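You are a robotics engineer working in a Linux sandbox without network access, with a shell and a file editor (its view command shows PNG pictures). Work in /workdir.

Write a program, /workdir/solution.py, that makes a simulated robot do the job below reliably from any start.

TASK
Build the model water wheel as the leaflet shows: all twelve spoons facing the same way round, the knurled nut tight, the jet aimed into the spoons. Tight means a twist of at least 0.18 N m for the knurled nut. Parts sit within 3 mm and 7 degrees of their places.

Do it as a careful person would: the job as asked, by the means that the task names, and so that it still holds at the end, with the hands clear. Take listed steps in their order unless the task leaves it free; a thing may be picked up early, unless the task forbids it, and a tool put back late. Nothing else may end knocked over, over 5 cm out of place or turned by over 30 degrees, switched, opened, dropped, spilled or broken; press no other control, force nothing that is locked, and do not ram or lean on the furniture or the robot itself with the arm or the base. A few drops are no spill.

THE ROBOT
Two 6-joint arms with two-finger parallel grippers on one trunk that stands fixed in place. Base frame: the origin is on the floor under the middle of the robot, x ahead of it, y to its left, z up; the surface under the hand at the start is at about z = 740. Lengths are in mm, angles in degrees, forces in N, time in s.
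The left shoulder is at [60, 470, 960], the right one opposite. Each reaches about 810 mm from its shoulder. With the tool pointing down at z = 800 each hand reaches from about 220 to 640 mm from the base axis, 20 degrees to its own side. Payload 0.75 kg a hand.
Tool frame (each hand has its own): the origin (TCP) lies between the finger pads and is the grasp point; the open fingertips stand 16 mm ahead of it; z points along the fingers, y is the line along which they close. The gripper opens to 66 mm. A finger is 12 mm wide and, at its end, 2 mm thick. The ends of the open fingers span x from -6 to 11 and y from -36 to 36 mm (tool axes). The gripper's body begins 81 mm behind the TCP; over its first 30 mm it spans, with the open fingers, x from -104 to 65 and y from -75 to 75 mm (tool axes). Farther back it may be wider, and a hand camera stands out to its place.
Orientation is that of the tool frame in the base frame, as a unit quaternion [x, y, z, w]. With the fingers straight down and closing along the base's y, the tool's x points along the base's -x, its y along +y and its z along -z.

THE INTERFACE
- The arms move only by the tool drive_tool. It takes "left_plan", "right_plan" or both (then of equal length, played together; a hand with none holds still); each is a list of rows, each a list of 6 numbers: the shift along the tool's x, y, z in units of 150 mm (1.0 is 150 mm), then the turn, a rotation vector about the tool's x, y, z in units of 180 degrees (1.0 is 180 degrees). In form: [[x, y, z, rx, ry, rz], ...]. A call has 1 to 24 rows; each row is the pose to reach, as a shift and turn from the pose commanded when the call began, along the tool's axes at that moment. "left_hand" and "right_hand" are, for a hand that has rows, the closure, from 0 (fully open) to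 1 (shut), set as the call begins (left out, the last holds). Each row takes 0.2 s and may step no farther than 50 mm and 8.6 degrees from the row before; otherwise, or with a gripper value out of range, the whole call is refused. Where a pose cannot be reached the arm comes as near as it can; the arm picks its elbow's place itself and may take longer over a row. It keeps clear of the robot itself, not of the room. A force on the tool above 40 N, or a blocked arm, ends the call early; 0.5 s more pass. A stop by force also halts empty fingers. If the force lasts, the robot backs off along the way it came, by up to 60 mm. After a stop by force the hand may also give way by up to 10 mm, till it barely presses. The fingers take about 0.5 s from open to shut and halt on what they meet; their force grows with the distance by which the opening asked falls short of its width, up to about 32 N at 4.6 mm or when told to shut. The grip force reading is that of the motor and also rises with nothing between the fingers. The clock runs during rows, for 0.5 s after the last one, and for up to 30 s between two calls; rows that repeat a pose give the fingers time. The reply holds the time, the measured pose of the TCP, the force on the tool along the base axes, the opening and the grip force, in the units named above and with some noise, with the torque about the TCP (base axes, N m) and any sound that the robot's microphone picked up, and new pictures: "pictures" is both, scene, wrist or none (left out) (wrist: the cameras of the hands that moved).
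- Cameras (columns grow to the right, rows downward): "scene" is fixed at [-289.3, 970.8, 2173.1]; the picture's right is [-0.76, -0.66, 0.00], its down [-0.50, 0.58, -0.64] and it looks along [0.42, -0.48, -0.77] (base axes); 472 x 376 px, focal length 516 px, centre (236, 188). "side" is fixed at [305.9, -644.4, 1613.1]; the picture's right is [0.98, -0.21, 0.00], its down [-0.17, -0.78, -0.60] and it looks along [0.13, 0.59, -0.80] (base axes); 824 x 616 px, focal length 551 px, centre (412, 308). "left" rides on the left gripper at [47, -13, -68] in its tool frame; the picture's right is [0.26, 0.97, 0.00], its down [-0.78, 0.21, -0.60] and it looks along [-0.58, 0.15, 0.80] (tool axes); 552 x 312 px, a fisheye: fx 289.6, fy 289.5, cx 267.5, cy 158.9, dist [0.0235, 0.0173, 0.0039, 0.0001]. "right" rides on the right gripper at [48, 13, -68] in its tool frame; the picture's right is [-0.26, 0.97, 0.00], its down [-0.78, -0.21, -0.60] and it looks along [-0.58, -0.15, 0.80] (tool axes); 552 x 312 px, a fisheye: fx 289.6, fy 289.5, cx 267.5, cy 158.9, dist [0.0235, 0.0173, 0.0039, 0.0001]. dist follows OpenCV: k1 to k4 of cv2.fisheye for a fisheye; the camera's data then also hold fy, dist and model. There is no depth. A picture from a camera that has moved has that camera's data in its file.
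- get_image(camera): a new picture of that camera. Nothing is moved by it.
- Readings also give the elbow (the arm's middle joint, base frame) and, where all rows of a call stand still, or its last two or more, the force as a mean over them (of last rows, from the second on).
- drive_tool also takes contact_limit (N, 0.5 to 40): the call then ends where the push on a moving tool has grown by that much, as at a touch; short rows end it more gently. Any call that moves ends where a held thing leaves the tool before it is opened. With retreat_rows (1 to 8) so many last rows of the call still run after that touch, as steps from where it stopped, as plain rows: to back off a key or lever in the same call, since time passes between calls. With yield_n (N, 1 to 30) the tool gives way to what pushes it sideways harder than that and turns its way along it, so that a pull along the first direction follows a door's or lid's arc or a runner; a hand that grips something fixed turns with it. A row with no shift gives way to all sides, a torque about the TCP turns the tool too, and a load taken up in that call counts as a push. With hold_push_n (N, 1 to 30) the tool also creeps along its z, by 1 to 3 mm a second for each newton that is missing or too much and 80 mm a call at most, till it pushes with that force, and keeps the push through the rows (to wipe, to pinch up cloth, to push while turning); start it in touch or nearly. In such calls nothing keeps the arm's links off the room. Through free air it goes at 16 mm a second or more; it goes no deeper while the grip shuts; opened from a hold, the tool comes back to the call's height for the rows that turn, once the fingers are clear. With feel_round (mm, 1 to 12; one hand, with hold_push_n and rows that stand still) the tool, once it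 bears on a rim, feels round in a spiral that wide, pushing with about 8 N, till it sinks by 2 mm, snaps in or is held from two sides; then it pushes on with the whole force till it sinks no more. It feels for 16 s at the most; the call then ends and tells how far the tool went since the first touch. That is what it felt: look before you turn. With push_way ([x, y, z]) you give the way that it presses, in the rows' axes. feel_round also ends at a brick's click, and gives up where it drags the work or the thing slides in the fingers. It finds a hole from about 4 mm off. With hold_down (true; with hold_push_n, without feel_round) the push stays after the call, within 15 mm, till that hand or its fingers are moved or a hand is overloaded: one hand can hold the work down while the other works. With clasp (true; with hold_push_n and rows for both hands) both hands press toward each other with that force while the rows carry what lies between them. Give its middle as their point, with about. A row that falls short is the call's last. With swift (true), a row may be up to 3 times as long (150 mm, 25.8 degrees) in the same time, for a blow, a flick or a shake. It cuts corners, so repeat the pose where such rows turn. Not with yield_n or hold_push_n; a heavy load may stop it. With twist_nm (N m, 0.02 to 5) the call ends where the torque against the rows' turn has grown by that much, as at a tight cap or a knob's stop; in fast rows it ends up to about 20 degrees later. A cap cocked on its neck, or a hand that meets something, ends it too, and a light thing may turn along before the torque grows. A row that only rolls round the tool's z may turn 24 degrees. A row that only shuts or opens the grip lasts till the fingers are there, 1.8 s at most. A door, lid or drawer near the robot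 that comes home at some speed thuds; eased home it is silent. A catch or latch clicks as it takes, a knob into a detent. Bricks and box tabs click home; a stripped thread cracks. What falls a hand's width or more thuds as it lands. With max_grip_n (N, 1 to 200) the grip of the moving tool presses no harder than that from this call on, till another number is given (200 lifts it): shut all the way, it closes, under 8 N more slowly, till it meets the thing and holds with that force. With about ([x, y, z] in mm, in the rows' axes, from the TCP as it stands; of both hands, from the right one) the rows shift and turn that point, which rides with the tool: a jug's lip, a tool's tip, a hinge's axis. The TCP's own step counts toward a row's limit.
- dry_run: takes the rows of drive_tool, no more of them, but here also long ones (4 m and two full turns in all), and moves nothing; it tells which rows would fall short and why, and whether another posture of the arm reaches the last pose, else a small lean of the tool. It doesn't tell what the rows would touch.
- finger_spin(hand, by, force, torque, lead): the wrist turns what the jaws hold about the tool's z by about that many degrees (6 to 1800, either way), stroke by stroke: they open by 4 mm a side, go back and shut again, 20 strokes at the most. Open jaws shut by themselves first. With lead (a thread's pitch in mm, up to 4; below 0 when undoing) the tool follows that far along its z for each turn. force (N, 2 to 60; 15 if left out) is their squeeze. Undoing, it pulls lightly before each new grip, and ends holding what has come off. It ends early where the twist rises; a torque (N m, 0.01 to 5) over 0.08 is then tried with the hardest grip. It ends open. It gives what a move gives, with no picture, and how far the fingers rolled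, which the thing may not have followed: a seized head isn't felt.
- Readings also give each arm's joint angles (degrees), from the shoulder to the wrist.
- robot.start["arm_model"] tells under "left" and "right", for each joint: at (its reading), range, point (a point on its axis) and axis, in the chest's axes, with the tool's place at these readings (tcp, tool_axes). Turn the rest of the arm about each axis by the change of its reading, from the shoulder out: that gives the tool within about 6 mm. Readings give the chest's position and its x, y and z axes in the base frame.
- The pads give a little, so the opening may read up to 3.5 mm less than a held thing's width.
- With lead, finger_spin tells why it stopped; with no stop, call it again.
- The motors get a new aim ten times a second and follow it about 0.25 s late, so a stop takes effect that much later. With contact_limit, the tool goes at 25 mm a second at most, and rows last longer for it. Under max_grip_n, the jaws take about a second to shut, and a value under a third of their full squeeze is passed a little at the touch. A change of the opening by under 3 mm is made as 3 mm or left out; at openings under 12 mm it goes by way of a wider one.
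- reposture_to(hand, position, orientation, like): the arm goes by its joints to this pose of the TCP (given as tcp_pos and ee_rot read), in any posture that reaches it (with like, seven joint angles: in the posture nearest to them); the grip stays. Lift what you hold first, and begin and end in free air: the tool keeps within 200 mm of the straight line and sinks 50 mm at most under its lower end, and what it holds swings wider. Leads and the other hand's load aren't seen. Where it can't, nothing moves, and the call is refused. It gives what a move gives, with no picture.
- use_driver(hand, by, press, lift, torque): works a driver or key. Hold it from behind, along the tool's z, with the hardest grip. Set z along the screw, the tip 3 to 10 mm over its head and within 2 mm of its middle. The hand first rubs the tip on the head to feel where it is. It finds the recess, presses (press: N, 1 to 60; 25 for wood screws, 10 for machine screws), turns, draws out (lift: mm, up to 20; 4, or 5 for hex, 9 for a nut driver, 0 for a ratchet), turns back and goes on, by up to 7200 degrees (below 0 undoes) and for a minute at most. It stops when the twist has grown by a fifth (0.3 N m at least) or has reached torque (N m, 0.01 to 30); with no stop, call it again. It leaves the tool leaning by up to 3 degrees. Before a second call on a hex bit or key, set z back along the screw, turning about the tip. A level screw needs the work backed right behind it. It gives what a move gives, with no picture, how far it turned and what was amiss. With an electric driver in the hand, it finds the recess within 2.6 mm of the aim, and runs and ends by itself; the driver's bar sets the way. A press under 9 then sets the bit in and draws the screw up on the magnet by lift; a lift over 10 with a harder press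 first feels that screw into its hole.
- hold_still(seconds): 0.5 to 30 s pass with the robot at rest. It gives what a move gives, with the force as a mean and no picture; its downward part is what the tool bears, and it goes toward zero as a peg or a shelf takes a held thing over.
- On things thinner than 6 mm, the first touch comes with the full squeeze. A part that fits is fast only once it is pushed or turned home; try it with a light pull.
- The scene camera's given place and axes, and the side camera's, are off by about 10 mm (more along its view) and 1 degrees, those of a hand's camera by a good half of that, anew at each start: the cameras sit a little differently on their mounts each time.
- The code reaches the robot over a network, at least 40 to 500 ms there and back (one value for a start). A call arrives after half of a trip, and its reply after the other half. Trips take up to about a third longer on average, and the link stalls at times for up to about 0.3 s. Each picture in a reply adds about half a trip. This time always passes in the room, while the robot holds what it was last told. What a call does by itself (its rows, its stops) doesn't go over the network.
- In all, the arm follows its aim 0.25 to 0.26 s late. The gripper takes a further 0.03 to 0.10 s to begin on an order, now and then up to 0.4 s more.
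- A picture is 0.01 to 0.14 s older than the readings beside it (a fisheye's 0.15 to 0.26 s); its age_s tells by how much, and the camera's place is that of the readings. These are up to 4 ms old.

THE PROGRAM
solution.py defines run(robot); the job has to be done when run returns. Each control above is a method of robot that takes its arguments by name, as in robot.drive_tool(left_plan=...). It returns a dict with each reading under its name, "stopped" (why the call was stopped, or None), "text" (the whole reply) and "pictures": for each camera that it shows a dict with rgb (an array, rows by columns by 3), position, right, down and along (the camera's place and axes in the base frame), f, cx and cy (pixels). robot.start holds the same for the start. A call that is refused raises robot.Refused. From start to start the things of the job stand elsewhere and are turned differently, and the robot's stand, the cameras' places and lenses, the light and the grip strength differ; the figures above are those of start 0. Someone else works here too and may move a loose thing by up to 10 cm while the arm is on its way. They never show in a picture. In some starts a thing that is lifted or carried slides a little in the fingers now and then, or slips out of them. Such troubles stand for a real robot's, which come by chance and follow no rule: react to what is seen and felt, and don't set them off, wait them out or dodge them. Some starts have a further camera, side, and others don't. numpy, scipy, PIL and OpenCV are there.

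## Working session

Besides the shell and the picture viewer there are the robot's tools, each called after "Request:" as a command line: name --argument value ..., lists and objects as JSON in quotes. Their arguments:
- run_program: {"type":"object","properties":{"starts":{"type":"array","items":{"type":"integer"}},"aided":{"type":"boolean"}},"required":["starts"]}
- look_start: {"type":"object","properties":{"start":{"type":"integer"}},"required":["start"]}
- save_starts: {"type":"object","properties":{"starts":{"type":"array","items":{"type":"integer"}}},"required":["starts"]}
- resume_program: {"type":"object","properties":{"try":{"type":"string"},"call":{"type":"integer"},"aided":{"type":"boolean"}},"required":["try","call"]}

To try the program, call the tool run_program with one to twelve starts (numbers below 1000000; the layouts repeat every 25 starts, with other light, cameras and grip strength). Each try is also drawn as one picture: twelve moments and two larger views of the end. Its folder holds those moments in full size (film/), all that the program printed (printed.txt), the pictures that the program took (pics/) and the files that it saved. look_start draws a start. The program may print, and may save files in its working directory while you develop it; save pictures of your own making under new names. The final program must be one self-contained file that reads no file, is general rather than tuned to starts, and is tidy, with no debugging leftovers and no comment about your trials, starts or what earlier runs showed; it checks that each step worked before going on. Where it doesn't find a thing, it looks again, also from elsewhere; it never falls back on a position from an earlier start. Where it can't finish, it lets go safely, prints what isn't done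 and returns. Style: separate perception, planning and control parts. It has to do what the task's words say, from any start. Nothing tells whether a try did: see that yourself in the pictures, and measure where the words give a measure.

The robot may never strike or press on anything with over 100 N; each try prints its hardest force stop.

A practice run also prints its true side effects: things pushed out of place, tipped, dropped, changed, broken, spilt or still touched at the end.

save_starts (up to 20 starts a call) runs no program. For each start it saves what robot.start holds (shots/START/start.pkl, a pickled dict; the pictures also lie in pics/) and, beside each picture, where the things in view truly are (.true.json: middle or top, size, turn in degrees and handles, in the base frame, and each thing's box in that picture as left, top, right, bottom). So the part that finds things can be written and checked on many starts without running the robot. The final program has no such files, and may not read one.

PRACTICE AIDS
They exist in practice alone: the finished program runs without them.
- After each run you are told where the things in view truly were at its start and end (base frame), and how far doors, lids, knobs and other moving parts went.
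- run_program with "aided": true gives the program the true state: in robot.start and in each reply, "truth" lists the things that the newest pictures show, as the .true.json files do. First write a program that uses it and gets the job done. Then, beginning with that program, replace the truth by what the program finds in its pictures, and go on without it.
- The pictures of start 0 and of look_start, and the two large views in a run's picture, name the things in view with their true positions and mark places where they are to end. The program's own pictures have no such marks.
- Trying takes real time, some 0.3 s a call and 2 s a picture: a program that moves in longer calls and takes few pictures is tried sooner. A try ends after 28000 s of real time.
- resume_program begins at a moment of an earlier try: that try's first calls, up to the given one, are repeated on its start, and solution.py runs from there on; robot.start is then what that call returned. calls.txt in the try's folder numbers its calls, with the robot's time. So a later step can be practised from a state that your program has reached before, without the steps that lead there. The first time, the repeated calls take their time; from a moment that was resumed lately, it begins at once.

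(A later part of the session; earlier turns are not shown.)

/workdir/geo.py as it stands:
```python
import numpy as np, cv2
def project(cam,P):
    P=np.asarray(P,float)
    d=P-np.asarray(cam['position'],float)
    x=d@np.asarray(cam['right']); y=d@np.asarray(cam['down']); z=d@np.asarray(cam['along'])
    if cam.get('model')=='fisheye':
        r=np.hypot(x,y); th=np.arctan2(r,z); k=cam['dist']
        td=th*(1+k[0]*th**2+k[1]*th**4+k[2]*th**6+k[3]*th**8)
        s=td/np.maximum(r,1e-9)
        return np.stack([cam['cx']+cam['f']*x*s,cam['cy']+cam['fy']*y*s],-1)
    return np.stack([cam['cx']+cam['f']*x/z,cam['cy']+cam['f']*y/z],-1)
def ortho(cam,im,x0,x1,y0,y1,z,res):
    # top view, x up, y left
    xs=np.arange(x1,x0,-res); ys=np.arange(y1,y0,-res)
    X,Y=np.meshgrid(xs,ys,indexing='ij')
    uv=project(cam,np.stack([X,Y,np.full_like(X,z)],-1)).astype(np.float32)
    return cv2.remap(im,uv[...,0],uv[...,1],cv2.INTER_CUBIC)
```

View /workdir/v/g6.png

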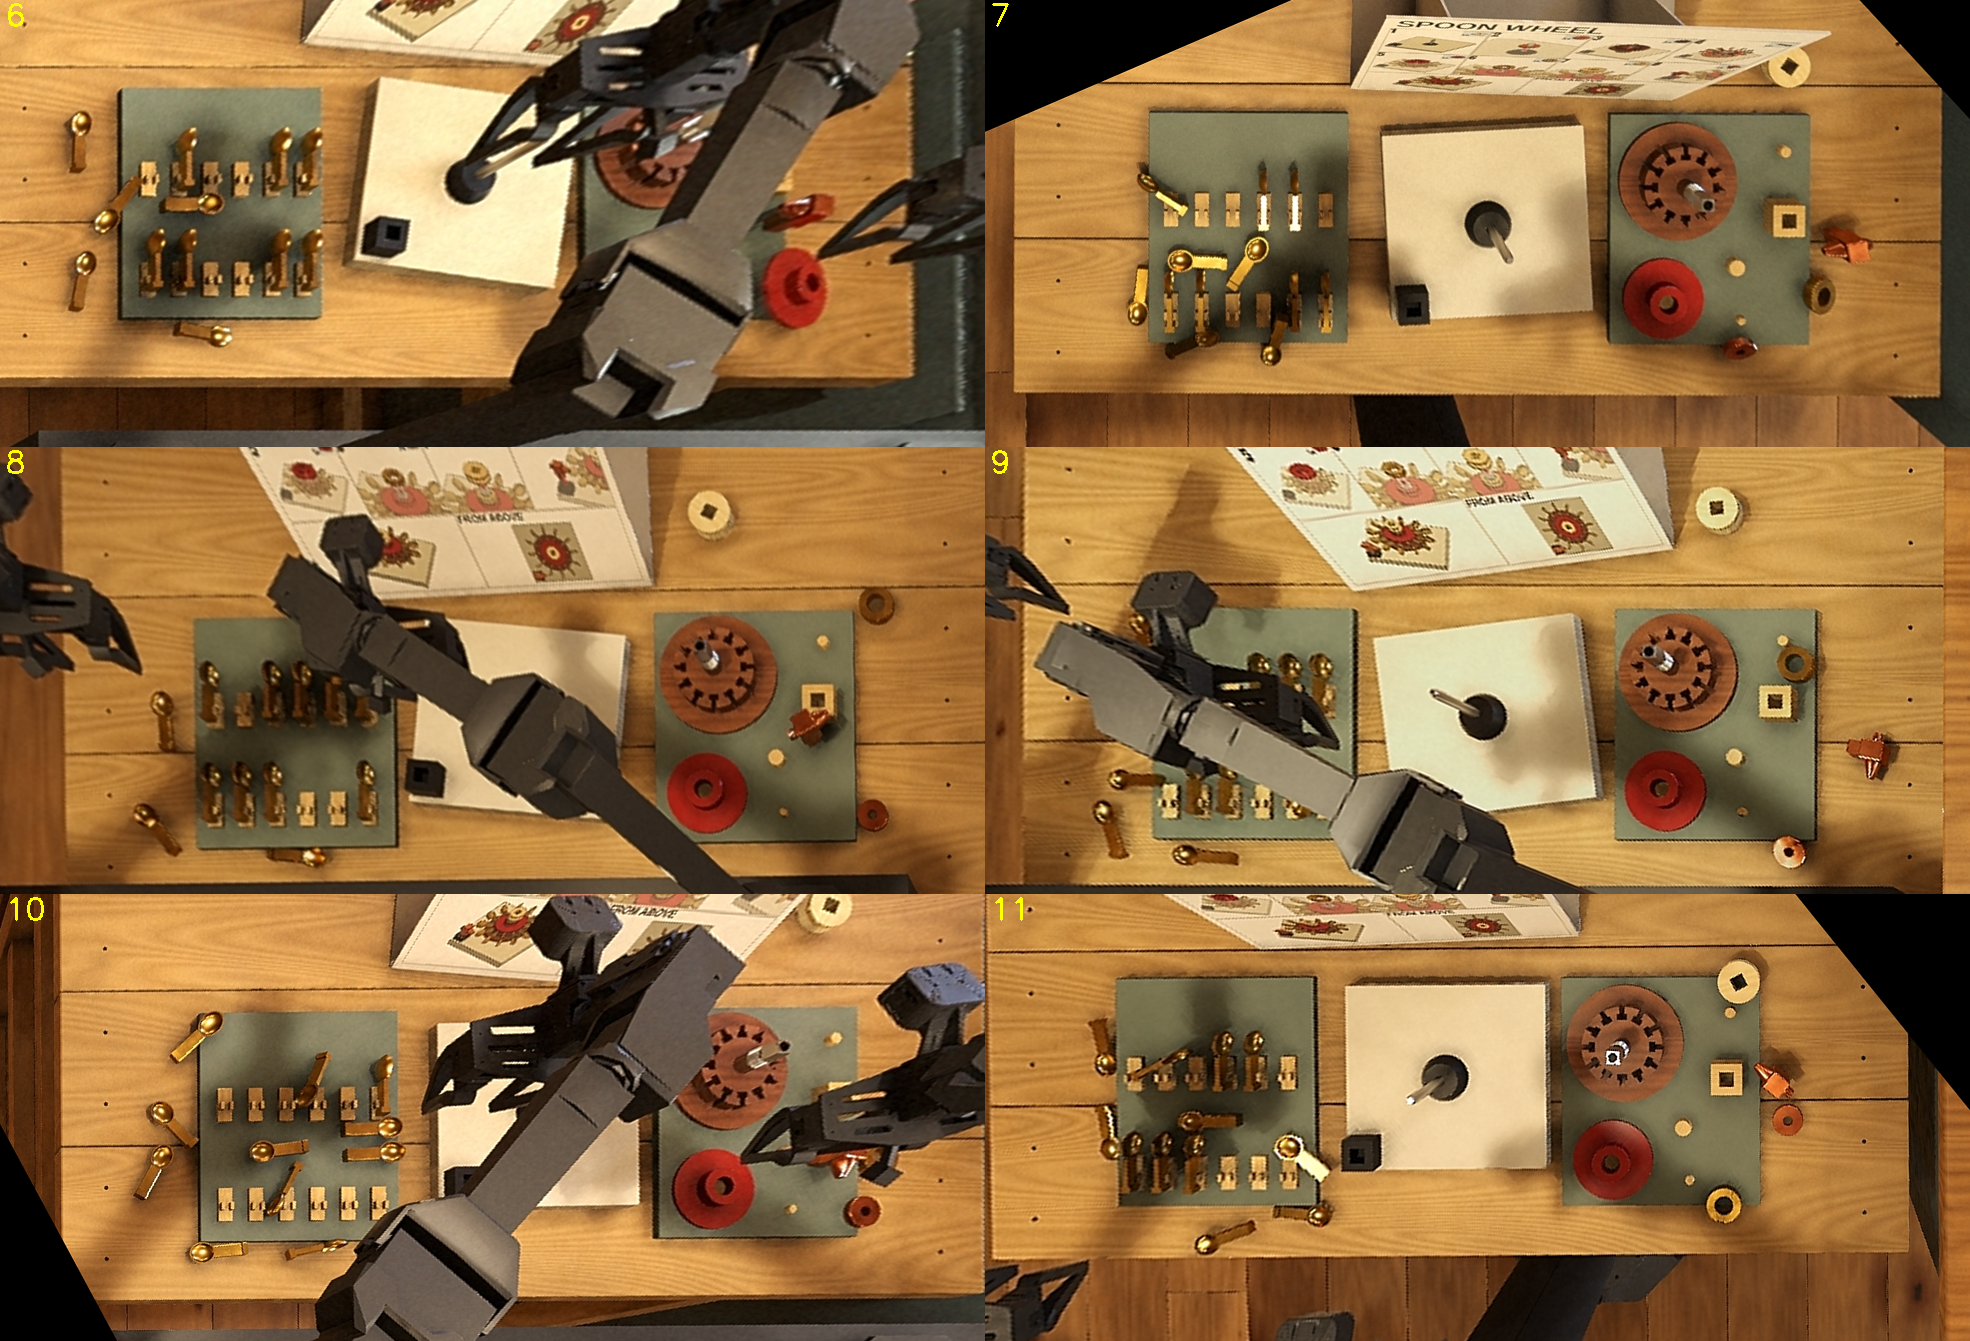

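View /workdir/v/g12.png

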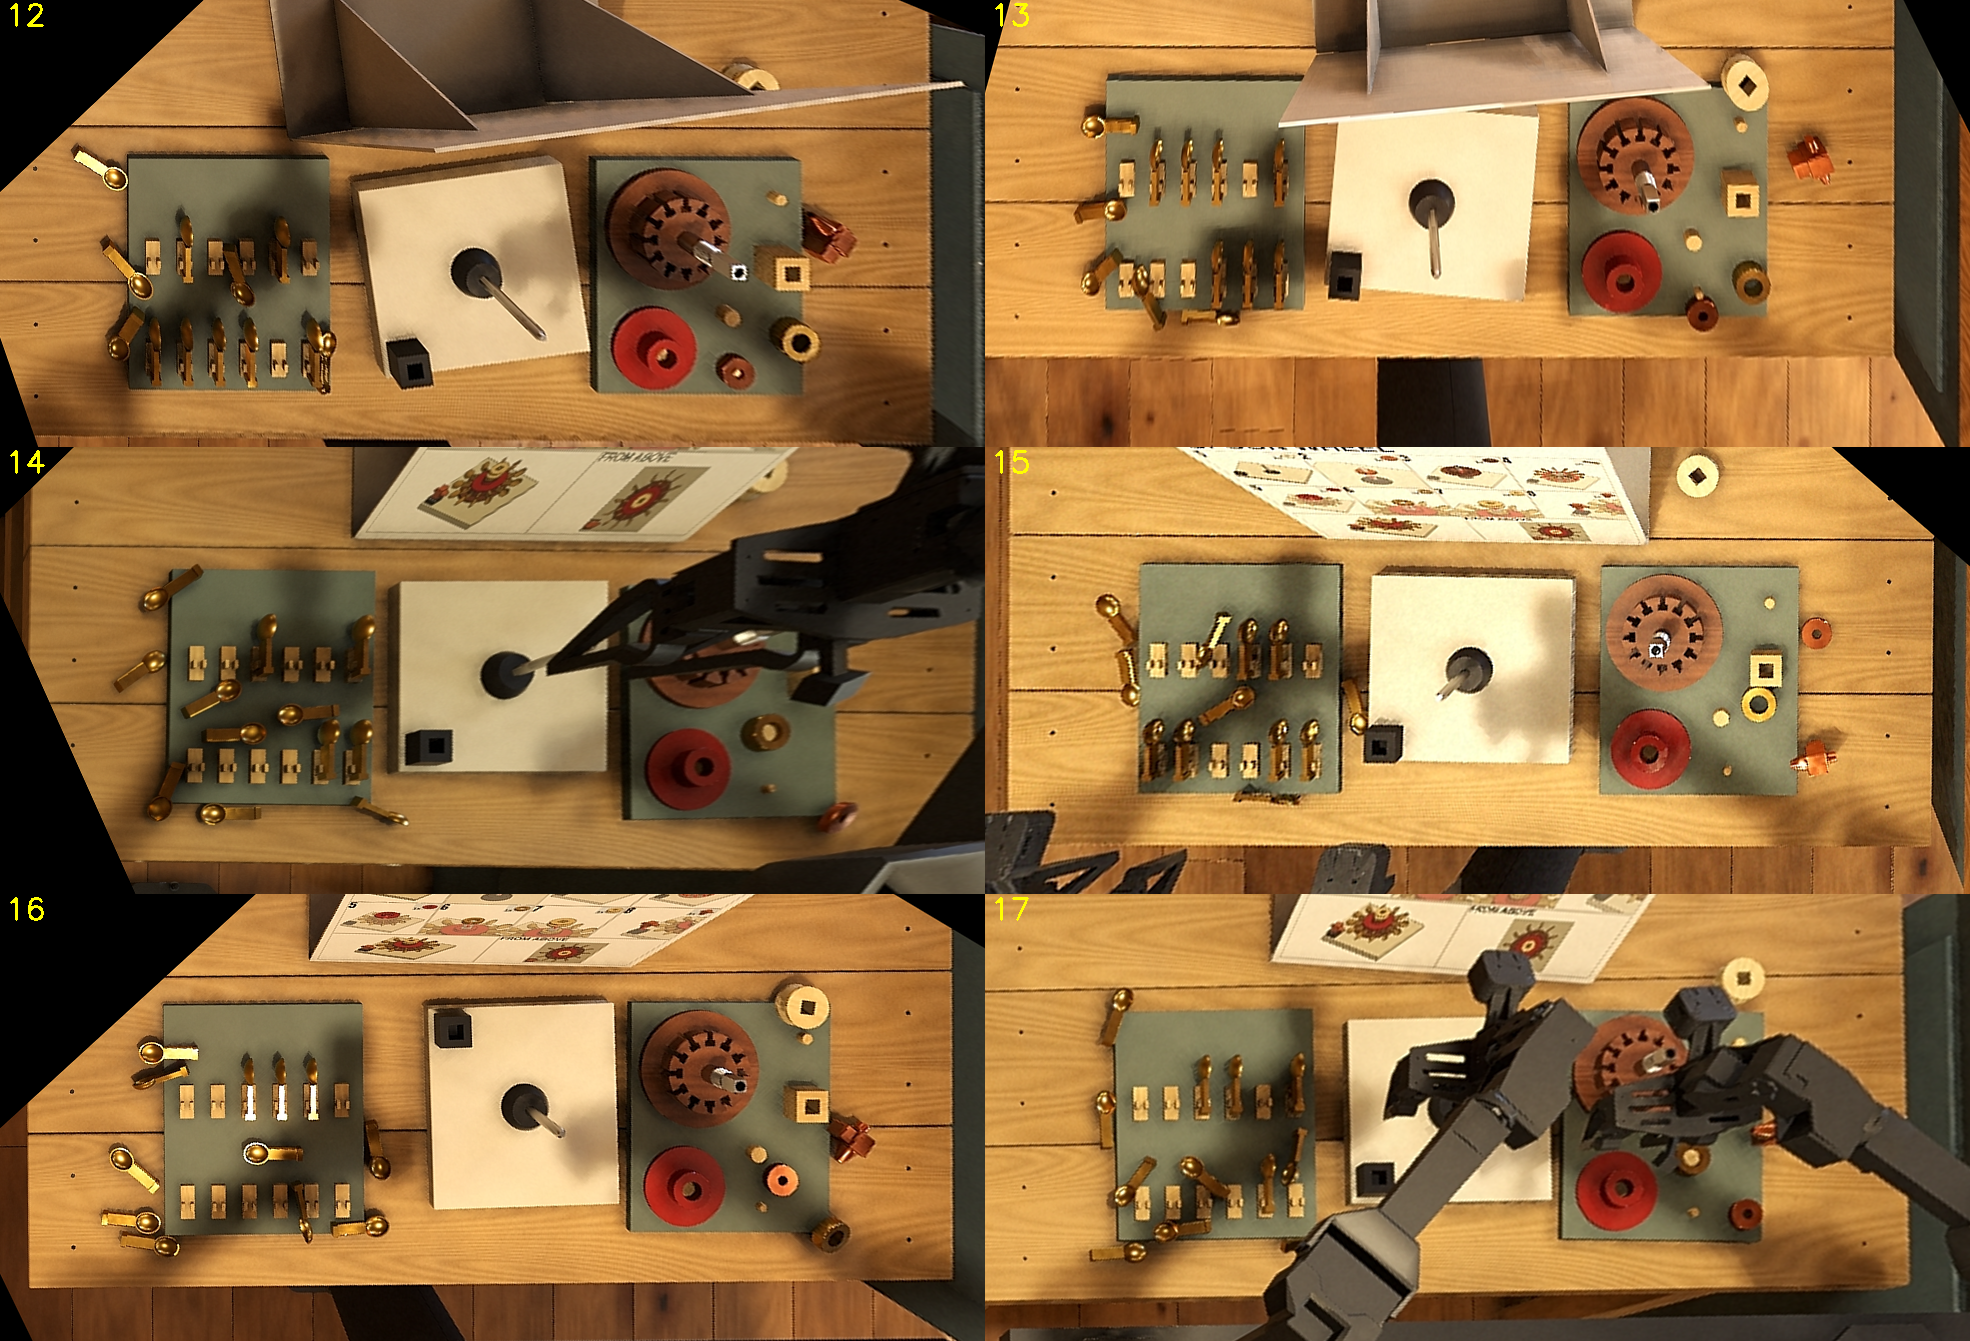

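View /workdir/v/g18.png

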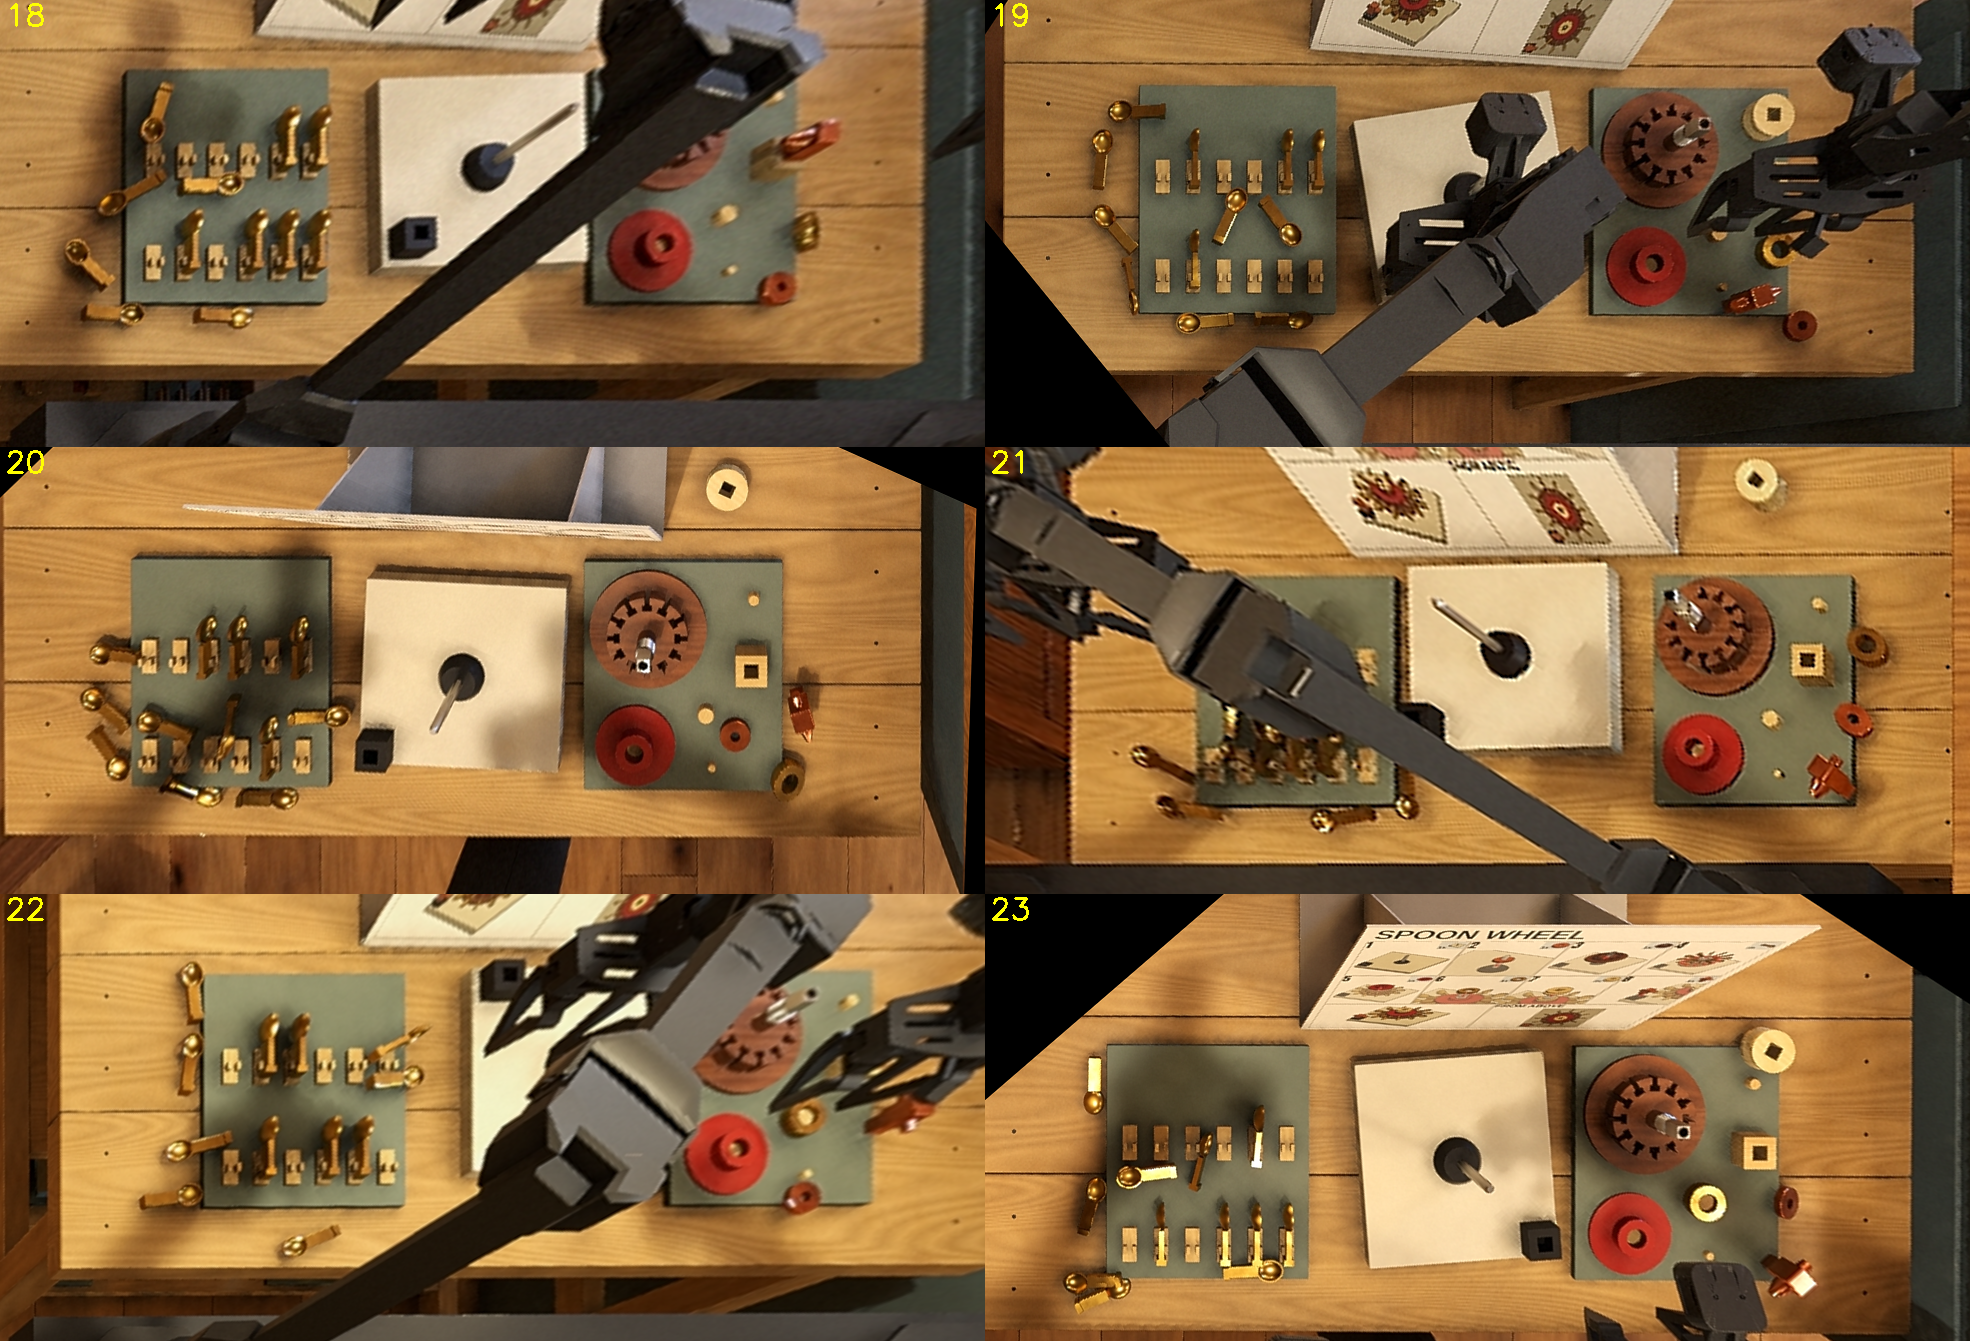

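View /workdir/v/g24.png

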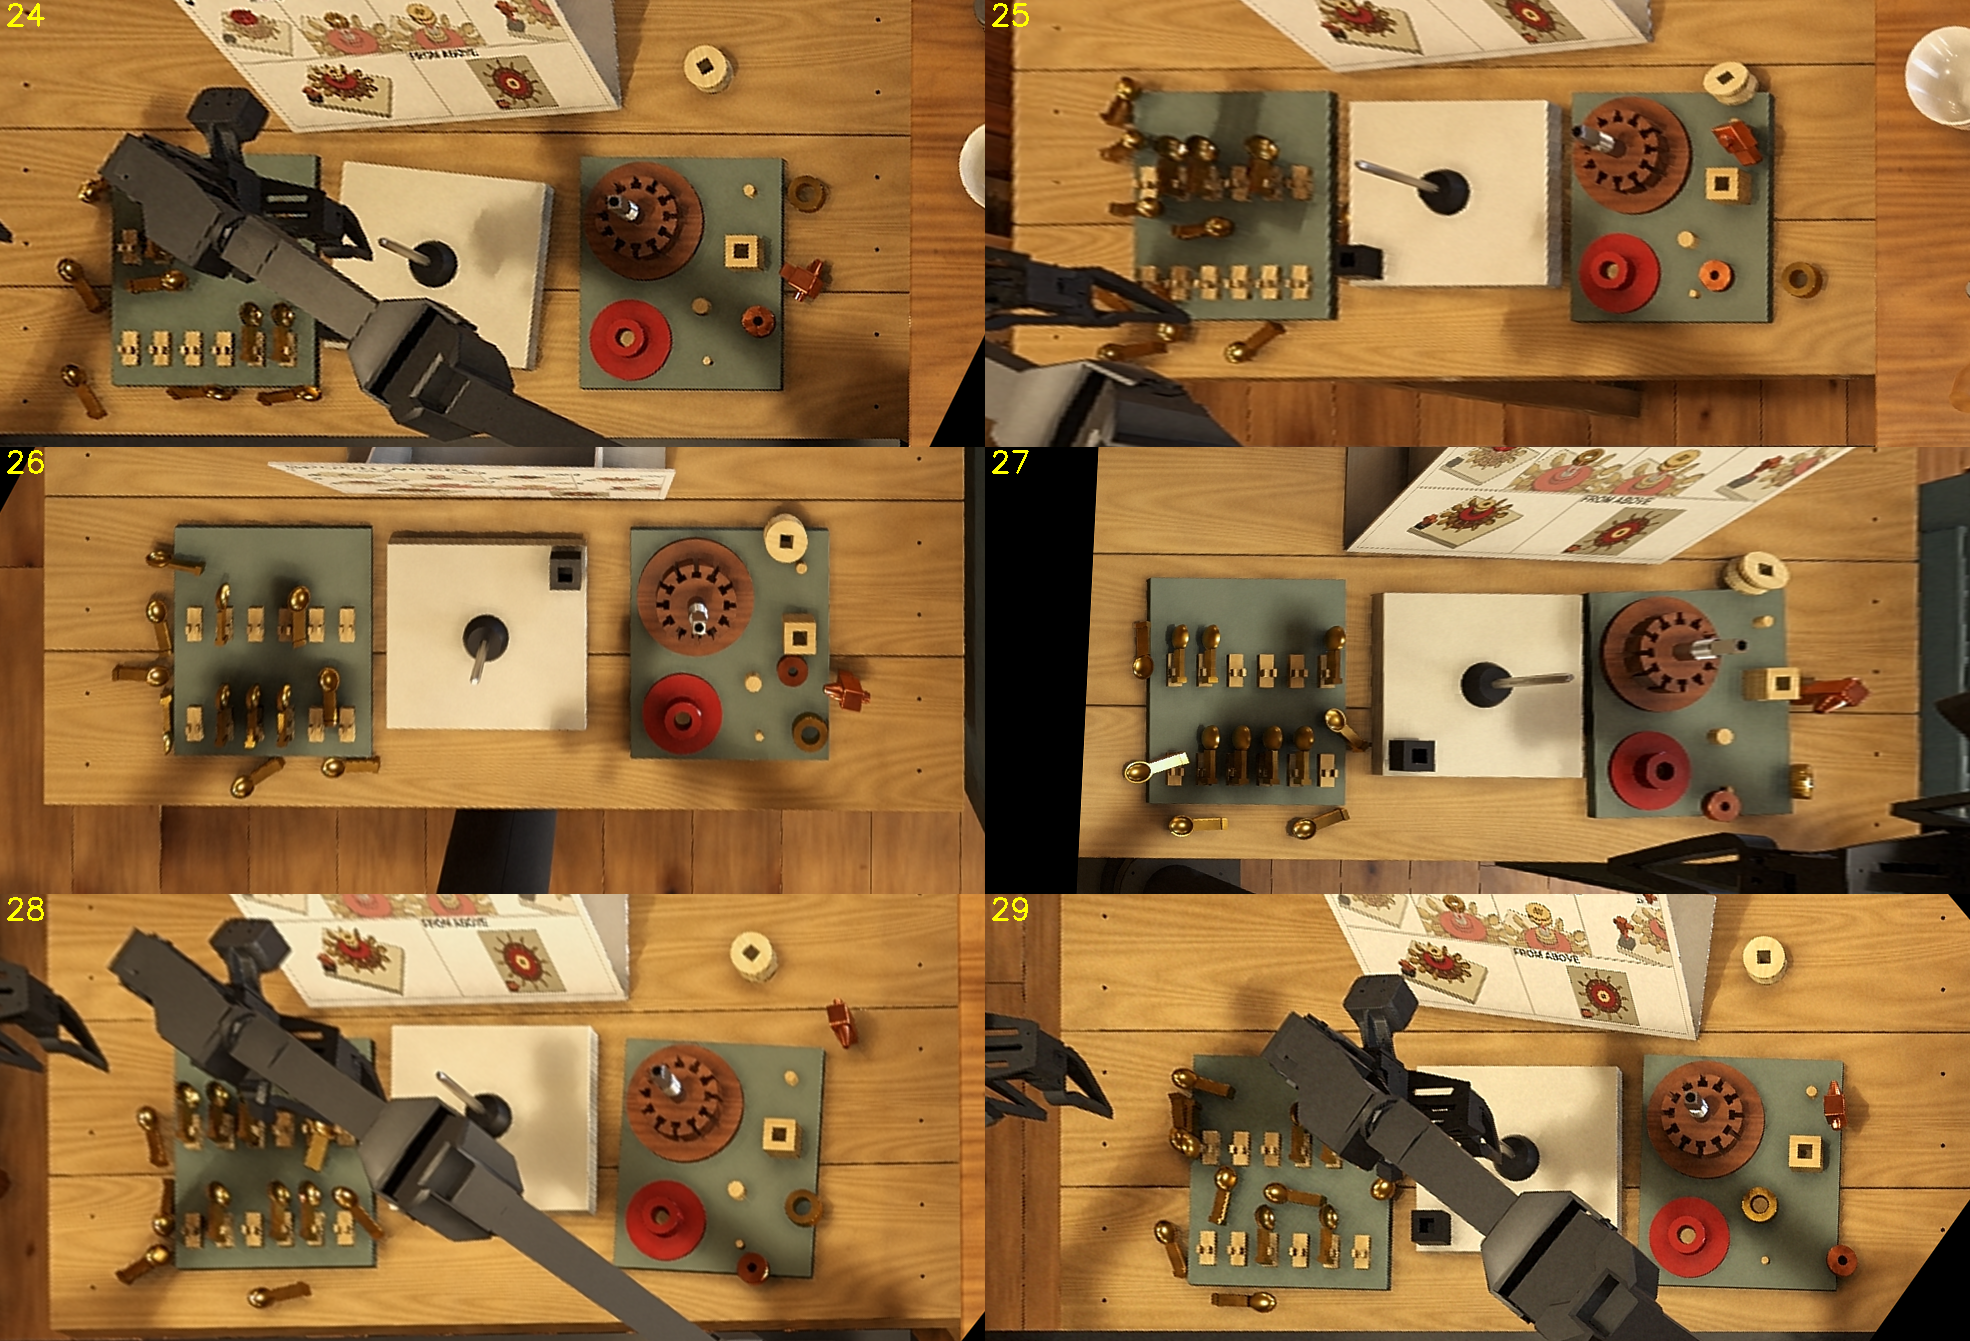

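```bash
cd /workdir; cat > solution.py <<'E'
import numpy as np, pickle, os, time, sys
from scipy.spatial.transform import Rotation as Rot
LOG=[]
def Rdown(yaw,lean=0.0):
    return (Rot.from_euler('z',yaw,degrees=True)*Rot.from_euler('y',180-lean,degrees=True)).as_matrix()
class Arm:
    def __init__(s,robot,side):
        s.r=robot;s.side=side;s.last=robot.start
        s.p=np.array(robot.start[side+'_tcp_pos']);s.R=Rdown(0)
    def go(s,p,R,step=40,astep=7,pics='none',**kw):
        p=np.array(p,float)
        d=np.linalg.norm(p-s.p); rv=Rot.from_matrix(s.R.T@R).as_rotvec()
        n=max(1,int(np.ceil(max(d/step,np.degrees(np.linalg.norm(rv))/astep))))
        poses=[(s.p+(p-s.p)*(i+1)/n, s.R@Rot.from_rotvec(rv*(i+1)/n).as_matrix()) for i in range(n)]
        poses+=[poses[-1]]*2
        while poses:
            ch,poses=poses[:24],poses[24:]
            rows=[list(s.R.T@(q-s.p)/150)+list(Rot.from_matrix(s.R.T@Q).as_rotvec()/np.pi) for q,Q in ch]
            t=time.time()
            r=s.r.drive_tool(**{s.side+'_plan':[[float(x) for x in w] for w in rows]},pictures=pics if not poses else 'none',**kw)
            s.p,s.R=ch[-1]
            LOG.append(dict(side=s.side,p=s.p,R=s.R,r=r))
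            m=np.array(r[s.side+'_tcp_pos']);M=Rot.from_quat(r[s.side+'_ee_rot']).as_matrix()
            print(s.side,'cmd',s.p.round(1),'err',(m-s.p).round(1),np.degrees(Rot.from_matrix(M@s.R.T).as_rotvec()).round(2),'F',r[s.side+'_contact_force'],r['stopped'],'t',r['clock'],round(time.time()-t,2))
        return r
    def look(s,target,dist,yaw,lean):
        R=Rdown(yaw,lean); sg=1 if s.side=='right' else -1
        c=np.array([47.5,13*sg,-68]); a=np.array([-0.58,-0.15*sg,0.8])
        return s.go(np.array(target)-R@(c+a*dist),R,pics='wrist')
def run(robot):
    print(os.getcwd(),os.listdir('.'),os.cpu_count(),sys.version,os.path.exists('/workdir/geo.py'))
    print([m for m in dir(robot) if not m.startswith('_')])
    L,Rr=Arm(robot,'left'),Arm(robot,'right')
    r=Rr.go([400,-200,1000],Rdown(20),pics='wrist'); print(r['text']); print(r.get('truth'))
    Rr.look([750,-100,870],230,10,20)
    Rr.look([750,0,870],230,20,20)
    Rr.look([750,80,870],230,30,20)
    Rr.go([420,-200,1000],Rdown(20))
    Rr.look([565,-225,790],220,20,-15)
    Rr.look([565,-225,790],180,20,10)
    Rr.look([412,-207,760],220,20,-15)
    Rr.look([420,-400,760],220,10,-15)
    Rr.look([580,-380,760],220,10,-15)
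    r=Rr.look([580,-380,760],160,10,-5); print(r.get('truth'))
    Rr.go([420,-200,950],Rdown(20))
    Rr.look([515,10,790],220,40,0)
    Rr.go([300,-400,1000],Rdown(0))
    L.look([552,330,760],220,-10,-15)
    L.look([552,330,760],150,-10,-5)
    L.look([470,330,760],150,-10,-15)
    L.look([385,480,745],150,-10,-15)
    L.look([314,449,745],150,-10,-15)
    pickle.dump(LOG,open('log.pkl','wb'))
E
```

```text
(no output)
```

Request:
run_program --starts '[0]' --aided true

```text
start 0: the program ran to its end; ended at 36 s after 19 calls; force stops 0; side effects: none; picture: runs/003_start0/film.png
truly, at the start (base frame, mm): wheel stand middle [515.0, 10.0, 793.0], turned -90.0 degrees; brass spoon middle [385.0, 480.0, 746.0], turned 57.0 degrees; brass spoon middle [360.0, 387.0, 753.0], turned -176.0 degrees; brass spoon middle [640.0, 447.0, 753.0], turned -52.0 degrees; brass spoon middle [473.0, 161.0, 745.0], turned -5.0 degrees; brass spoon middle [314.0, 449.0, 746.0], turned 99.0 degrees; brass spoon middle [471.0, 332.0, 756.0], turned -85.0 degrees; brass spoon middle [581.0, 443.0, 753.0], turned -76.0 degrees; brass spoon middle [552.0, 370.0, 764.0], turned 0.0 degrees; brass spoon middle [552.0, 330.0, 764.0], turned 0.0 degrees; brass spoon middle [499.0, 422.0, 755.0], turned -91.0 degrees; brass spoon middle [552.0, 250.0, 764.0], turned 0.0 degrees; brass spoon middle [324.0, 285.0, 746.0], turned 127.0 degrees; thrust washer middle [407.0, -337.0, 754.0], turned -170.0 degrees; wooden hub middle [565.0, -225.0, 784.0], turned -90.0 degrees; cover plate middle [412.0, -207.0, 758.0], turned -90.0 degrees
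truly, at the end (base frame, mm): wheel stand middle [515.0, 10.0, 793.0], turned -90.0 degrees; brass spoon middle [385.0, 480.0, 746.0], turned 57.0 degrees; brass spoon middle [360.0, 387.0, 753.0], turned -176.0 degrees; brass spoon middle [640.0, 447.0, 753.0], turned -52.0 degrees; brass spoon middle [473.0, 161.0, 745.0], turned -5.0 degrees; brass spoon middle [314.0, 449.0, 746.0], turned 99.0 degrees; brass spoon middle [471.0, 332.0, 756.0], turned -85.0 degrees; brass spoon middle [581.0, 443.0, 753.0], turned -76.0 degrees; brass spoon middle [552.0, 370.0, 764.0], turned 0.0 degrees; brass spoon middle [552.0, 330.0, 764.0], turned 0.0 degrees; brass spoon middle [499.0, 422.0, 755.0], turned -91.0 degrees; brass spoon middle [552.0, 250.0, 764.0], turned 0.0 degrees; brass spoon middle [324.0, 285.0, 746.0], turned 127.0 degrees; thrust washer middle [407.0, -337.0, 754.0], turned -170.0 degrees; wooden hub middle [565.0, -225.0, 784.0], turned -90.0 degrees; cover plate middle [412.0, -207.0, 758.0], turned -90.0 degrees
28.0], 'yaw': -5.0, 'tilt': 90, 'foot_top_z': [737.0, 753.0]}, {'name': 'brass spoon', 'centre': [314.0, 449.0, 746.0], 'size': [76.0, 13.0, 28.0], 'yaw': 99.0, 'tilt': 90, 'foot_top_z': [739.0, 753.0]}, {'name': 'brass spoon', 'centre': [471.0, 332.0, 756.0], 'size': [76.0, 13.0, 28.0], 'yaw': -85.0, 'tilt': 90, 'foot_top_z': [749.0, 763.0]}, {'name': 'brass spoon', 'centre': [581.0, 443.0, 753.0], 'size': [76.0, 13.0, 28.0], 'yaw': -76.0, 'tilt': 90, 'foot_top_z': [739.0, 767.0]}, {'name': 'brass spoon', 'centre': [552.0, 370.0, 764.0], 'size': [76.0, 13.0, 28.0], 'yaw': 0.0, 'tilt': 0, 'foot_top_z': [750.0, 778.0]}, {'name': 'brass spoon', 'centre': [552.0, 330.0, 764.0], 'size': [76.0, 13.0, 28.0], 'yaw': 0.0, 'tilt': 0, 'foot_top_z':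 [750.0, 778.0]}, {'name': 'brass spoon', 'centre': [499.0, 422.0, 755.0], 'size': [76.0, 13.0, 28.0], 'yaw': -91.0, 'tilt': 90, 'foot_top_z': [744.0, 765.0]}, {'name': 'brass spoon', 'centre': [552.0, 250.0, 764.0], 'size': [76.0, 13.0, 28.0], 'yaw': 0.0, 'tilt': 0, 'foot_top_z': [750.0, 778.0]}, {'name': 'brass spoon', 'centre': [324.0, 285.0, 746.0], 'size': [76.0, 13.0, 28.0], 'yaw': 127.0, 'tilt': 90, 'foot_top_z': [739.0, 753.0]}, {'name': 'thrust washer', 'centre': [407.0, -337.0, 754.0], 'size': [37.0, 37.0, 8.0], 'yaw': -170.0, 'tilt': 0, 'foot_top_z': [750.0, 758.0]}, {'name': 'wooden hub', 'centre': [565.0, -225.0, 784.0], 'size': [147.0, 147.0, 69.0], 'yaw': -90.0, 'tilt': 0, 'foot_top_z': [750.0, 819.0]}, {'name': 'cover plate', 'centre': [412.0, -207.0, 758.0], 'size': [100.0, 100.0, 16.0], 'yaw': -90.0, 'tilt': 0, 'foot_top_z': [750.0, 766.0]}]
right cmd [ 420. -200.  950.] err [-122.7  -83.6   34.4] [ -2.5    4.93 -17.01] F [-1.6, -2.1, -3.3] None t 22.7 1.19
right cmd [440.8 -26.2 898. ] err [ -75.1 -100.2   28.6] [ -2.11   4.13 -17.37] F [-3.5, -4.7, -0.6] None t 24.7 1.71
right cmd [ 300. -400. 1000.] err [-167.5  -38.4   55. ] [ -1.38   4.02 -16.79] F [2.3, 1.8, 2.1] None t 28.0 1.6
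left cmd [499.9 318.9 885.1] err [-3.1 -1.6  3.9] [ 0.09  0.34 -0.08] F [-6.9, 1.8, -1.0] None t 29.8 1.68
left cmd [516.1 326.7 815.2] err [ 1.5 -3.7  8.8] [ 0.03  0.18 -0.11] F [0.6, -0.4, 1.4] None t 31.2 1.29
left cmd [444.  324.9 820.5] err [-0.6  2.2 -8.1] [ 0.75  1.55 -0.26] F [5.5, -1.7, -2.3] None t 32.7 1.34
left cmd [359.  474.9 805.5] err [-3.5 -2.8 -1.1] [-0.03  1.51 -0.05] F [4.1, -0.6, -2.0] None t 34.8 1.88
left cmd [288.  443.9 805.5] err [0.6 0.7 2.1] [ 0.25  1.14 -0.32] F [4.7, 0.6, -1.9] None t 36.2 1.33
```

```bash
cd /workdir; ls -R runs/003_start0 | head -80; cut -c1-400 runs/003_start0/printed.txt; cat runs/003_start0/calls.txt | cut -c1-300
```

```text
runs/003_start0:
calls.txt
film
film.png
log.pkl
pics
printed.txt
solution.py

runs/003_start0/film:
00_0s.png
01_5s.png
02_5s.png
03_11s.png
04_17s.png
05_17s.png
06_23s.png
07_23s.png
08_28s.png
09_35s.png
10_35s.png
11_36s.png

runs/003_start0/pics:
000_left.json
000_left.png
000_right.json
000_right.png
000_scene.json
000_scene.png
000_side.json
000_side.png
001_right.json
001_right.png
002_right.json
002_right.png
003_right.json
003_right.png
005_right.json
005_right.png
007_right.json
007_right.png
009_right.json
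009_right.png
010_right.json
010_right.png
011_right.json
011_right.png
013_right.json
013_right.png
014_right.json
014_right.png
017_right.json
017_right.png
020_left.json
020_left.png
021_left.json
021_left.png
022_left.json
022_left.png
023_left.json
023_left.png
025_left.json
025_left.png
/workdir/runs/003_start0 ['.link', 'solution.py', 'printed.txt', 'pics'] 2 3.13.15 (main, Aug  5 2026, 12:25:43) [GCC 15.3.0] True
['Refused', 'start']
right cmd [ 400. -200. 1000.] err [ 0.8  3.2 -3.9] [-0.78  1.14  0.04] F [3.0, 1.2, 0.6] None t 2.0 2.22
clock: 2.0
left_tcp_pos: [420.5, 219.0, 980.0]
left_ee_rot: [0.001, 1.0, 0.006, -0.005]
left_contact_force: [-1.0, 0.5, -0.6]
left_mean force: [-1.06, 0.74, -0.61]
left_ft_torque: [-0.1, -0.07, -0.01]
left_finger_gap: 66.0
left_gripper_force: 0.1
left_joint angles: [35.0, 17.4, 0.0, 81.9, -0.3, 81.6, 34.9]
left_elbow: [180.0, 386.0, 1228.3]
right_tcp_pos: [400.8, -196.8, 996.1]
right_ee_rot: [-0.174, 0.985, -0.005, -0.011]
right_contact_force: [3.0, 1.2, 0.6]
right_mean force: [3.98, 2.96, 0.9]
right_ft_torque: [-0.03, 0.07, 0.03]
right_finger_gap: 66.0
right_gripper_force: 0.1
right_joint angles: [38.7, 16.7, 0.0, 79.9, 0.1, 84.8, 18.6]
right_elbow: [172.0, -380.2, 1229.8]
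right joints allow a turn about the tool's z of: [150.0, -190.0]
chest position: [0.2, -0.1, 960.0]
chest axes: [[1.0, 0.0, 0.0], [0.0, 1.0, 0.0], [0.0, 0.0, 1.0]]
[{'name': 'wheel stand', 'centre': [515.0, 10.0, 793.0], 'size': [260.0, 240.0, 106.0], 'yaw': -90.0, 'tilt': 0, 'foot_top_z': [740.0, 846.0]}, {'name': 'brass spoon', 'centre': [385.0, 480.0, 746.0], 'size': [76.0, 13.0, 28.0], 'yaw': 57.0, 'tilt': 90, 'foot_top_z': [739.0, 753.0]}, {'name': 'brass spoon', 'centre': [360.0, 387.0, 753.0], 'size': [76.0, 13.0, 28.0], 'yaw': -176.0, 'tilt': 90, 'fo
right cmd [627.7 -99.7 949.6] err [-55.9 -20.2  11.8] [-1.25  5.2   2.46] F [-3.1, -1.4, -0.5] None t 4.0 1.99
right cmd [629.5 -21.  949.6] err [-57.3 -99.   10.1] [-1.83  5.05 -7.44] F [-1.1, -1.9, 0.2] None t 5.1 1.19
right cmd [635.   38.4 949.6] err [ -62.5 -157.4   10.3] [ -2.08   4.8  -17.04] F [0.9, 0.0, -0.8] None t 5.9 1.27
right cmd [ 420. -200. 1000.] err [-114.   -79.1   32.2] [ -2.46   4.7  -17.01] F [4.2, 2.9, 0.1] None t 8.9 1.42
right cmd [ 511.7 -223.1  915.1] err [-137.9 -109.2   30.4] [ -1.91   4.56 -16.84] F [-5.0, -1.2, -1.3] None t 10.8 1.62
right cmd [ 495.2 -235.5  855. ] err [-143.9 -104.9   28.5] [ -2.46   5.78 -17.  ] F [4.8, 2.2, -0.4] None t 12.7 1.59
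right cmd [ 358.7 -205.1  885.1] err [-126.1  -68.5   37.9] [ -2.63   4.44 -17.09] F [-1.0, -0.6, -1.8] None t 14.6 1.41
right cmd [ 367.9 -388.9  885.1] err [-176.9  -58.9   50.5] [ -1.44   4.86 -16.8 ] F [3.4, 0.8, -0.6] None t 16.7 1.69
right cmd [ 527.9 -368.9  885.1] err [-182.1 -104.3   37.5] [ -1.24   4.65 -17.18] F [-4.2, 0.6, -1.4] None t 18.7 1.58
right cmd [ 538.8 -376.1  823.7] err [-186.3 -109.2   43. ] [ -1.23   3.99 -16.85] F [0.9, -0.3, 2.6] None t 20.2 1.34
[{'name': 'wheel stand', 'centre': [515.0, 10.0, 793.0], 'size': [260.0, 240.0, 106.0], 'yaw': -90.0, 'tilt': 0, 'foot_top_z': [740.0, 846.0]}, {'name': 'brass spoon', 'centre': [385.0, 480.0, 746.0], 'size': [76.0, 13.0, 28.0], 'yaw': 57.0, 'tilt': 90, 'foot_top_z': [739.0, 753.0]}, {'name': 'brass spoon', 'centre': [360.0, 387.0, 753.0], 'size': [76.0, 13.0, 28.0], 'yaw': -176.0, 'tilt': 90, 'fo
right cmd [ 420. -200.  950.] err [-122.7  -83.6   34.4] [ -2.5    4.93 -17.01] F [-1.6, -2.1, -3.3] None t 22.7 1.19
right cmd [440.8 -26.2 898. ] err [ -75.1 -100.2   28.6] [ -2.11   4.13 -17.37] F [-3.5, -4.7, -0.6] None t 24.7 1.71
right cmd [ 300. -400. 1000.] err [-167.5  -38.4   55. ] [ -1.38   4.02 -16.79] F [2.3, 1.8, 2.1] None t 28.0 1.6
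left cmd [499.9 318.9 885.1] err [-3.1 -1.6  3.9] [ 0.09  0.34 -0.08] F [-6.9, 1.8, -1.0] None t 29.8 1.68
left cmd [516.1 326.7 815.2] err [ 1.5 -3.7  8.8] [ 0.03  0.18 -0.11] F [0.6, -0.4, 1.4] None t 31.2 1.29
left cmd [444.  324.9 820.5] err [-0.6  2.2 -8.1] [ 0.75  1.55 -0.26] F [5.5, -1.7, -2.3] None t 32.7 1.34
left cmd [359.  474.9 805.5] err [-3.5 -2.8 -1.1] [-0.03  1.51 -0.05] F [4.1, -0.6, -2.0] None t 34.8 1.88
left cmd [288.  443.9 805.5] err [0.6 0.7 2.1] [ 0.25  1.14 -0.32] F [4.7, 0.6, -1.9] None t 36.2 1.33
1 2.0 s drive_tool
2 4.0 s drive_tool
3 5.1 s drive_tool
4 5.9 s drive_tool
5 8.9 s drive_tool
6 10.8 s drive_tool
7 12.7 s drive_tool
8 14.6 s drive_tool
9 16.7 s drive_tool
10 18.7 s drive_tool
11 20.2 s drive_tool
12 22.7 s drive_tool
13 24.7 s drive_tool
14 28.0 s drive_tool
15 29.8 s drive_tool
16 31.2 s drive_tool
17 32.7 s drive_tool
18 34.8 s drive_tool
19 36.2 s drive_tool
```

View /workdir/runs/003_start0/film.png

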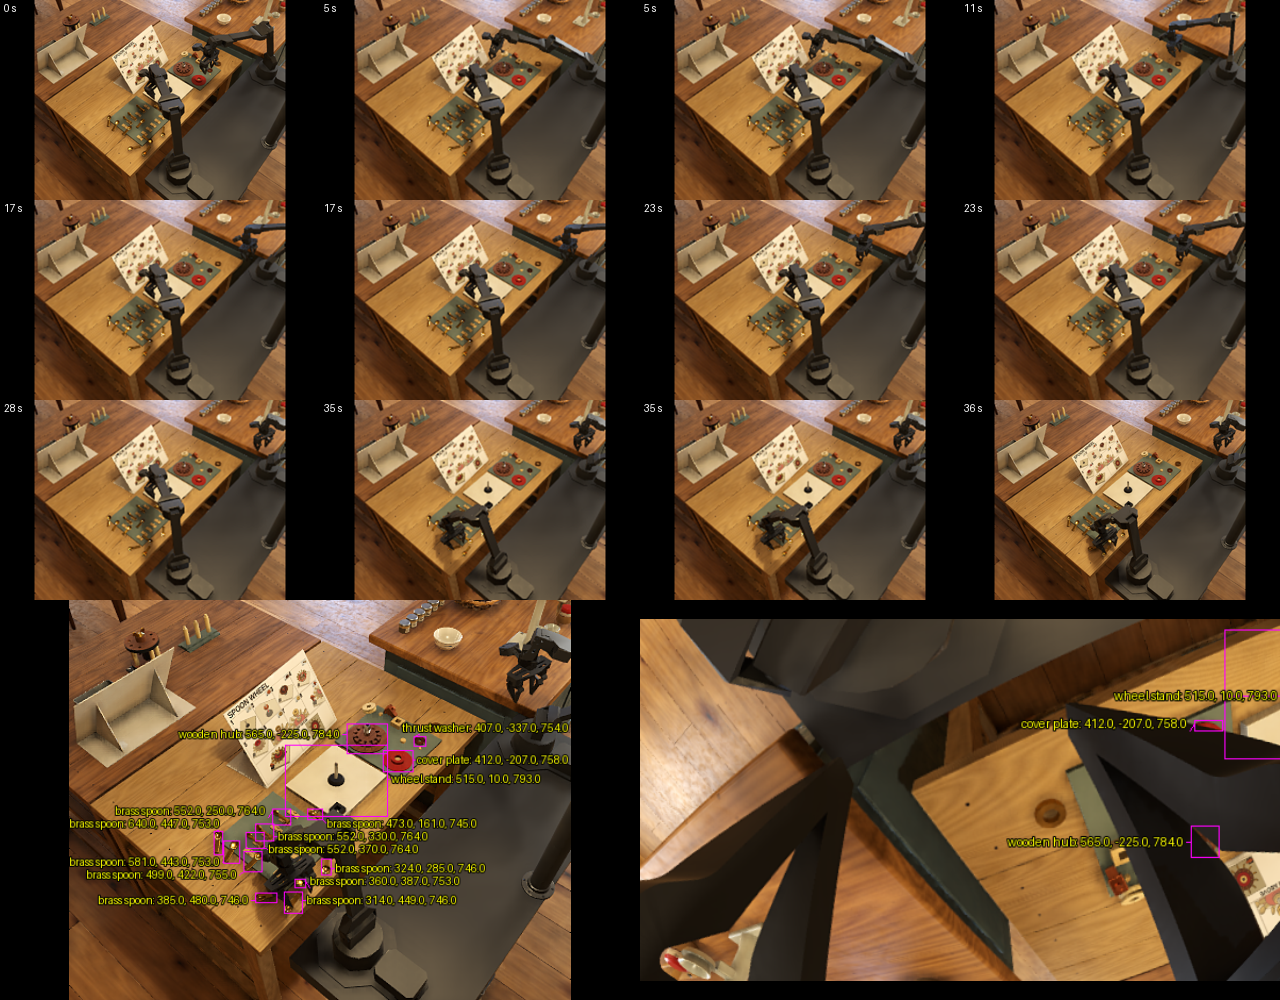

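```bash
cd /workdir; cat > mont.py <<'E'
import cv2,numpy as np,sys,glob,os
def montage(files,out,cols=3,scale=1.2,rot=False):
    ims=[]
    for f in files:
        im=cv2.imread(f) if isinstance(f,str) else f
        if rot: im=im[::-1,::-1]
        im=cv2.resize(im,None,fx=scale,fy=scale,interpolation=cv2.INTER_CUBIC)
        if isinstance(f,str): cv2.putText(im,os.path.basename(f)[:-4],(5,18),0,0.6,(0,255,255),2)
        ims.append(im)
    h=max(i.shape[0] for i in ims);w=max(i.shape[1] for i in ims)
    ims=[cv2.copyMakeBorder(i,0,h-i.shape[0],0,w-i.shape[1],cv2.BORDER_CONSTANT) for i in ims]
    while len(ims)%cols: ims.append(np.zeros_like(ims[0]))
    cv2.imwrite(out,np.vstack([np.hstack(ims[i:i+cols]) for i in range(0,len(ims),cols)]))
if __name__=='__main__':
    montage(sys.argv[4:],sys.argv[1],int(sys.argv[2]),float(sys.argv[3]))
E
python3 mont.py v/a.png 2 1.7 runs/003_start0/pics/0{02,17}_right.png runs/003_start0/pics/0{21,22,23,25}_left.png
```

```text
(no output)
```

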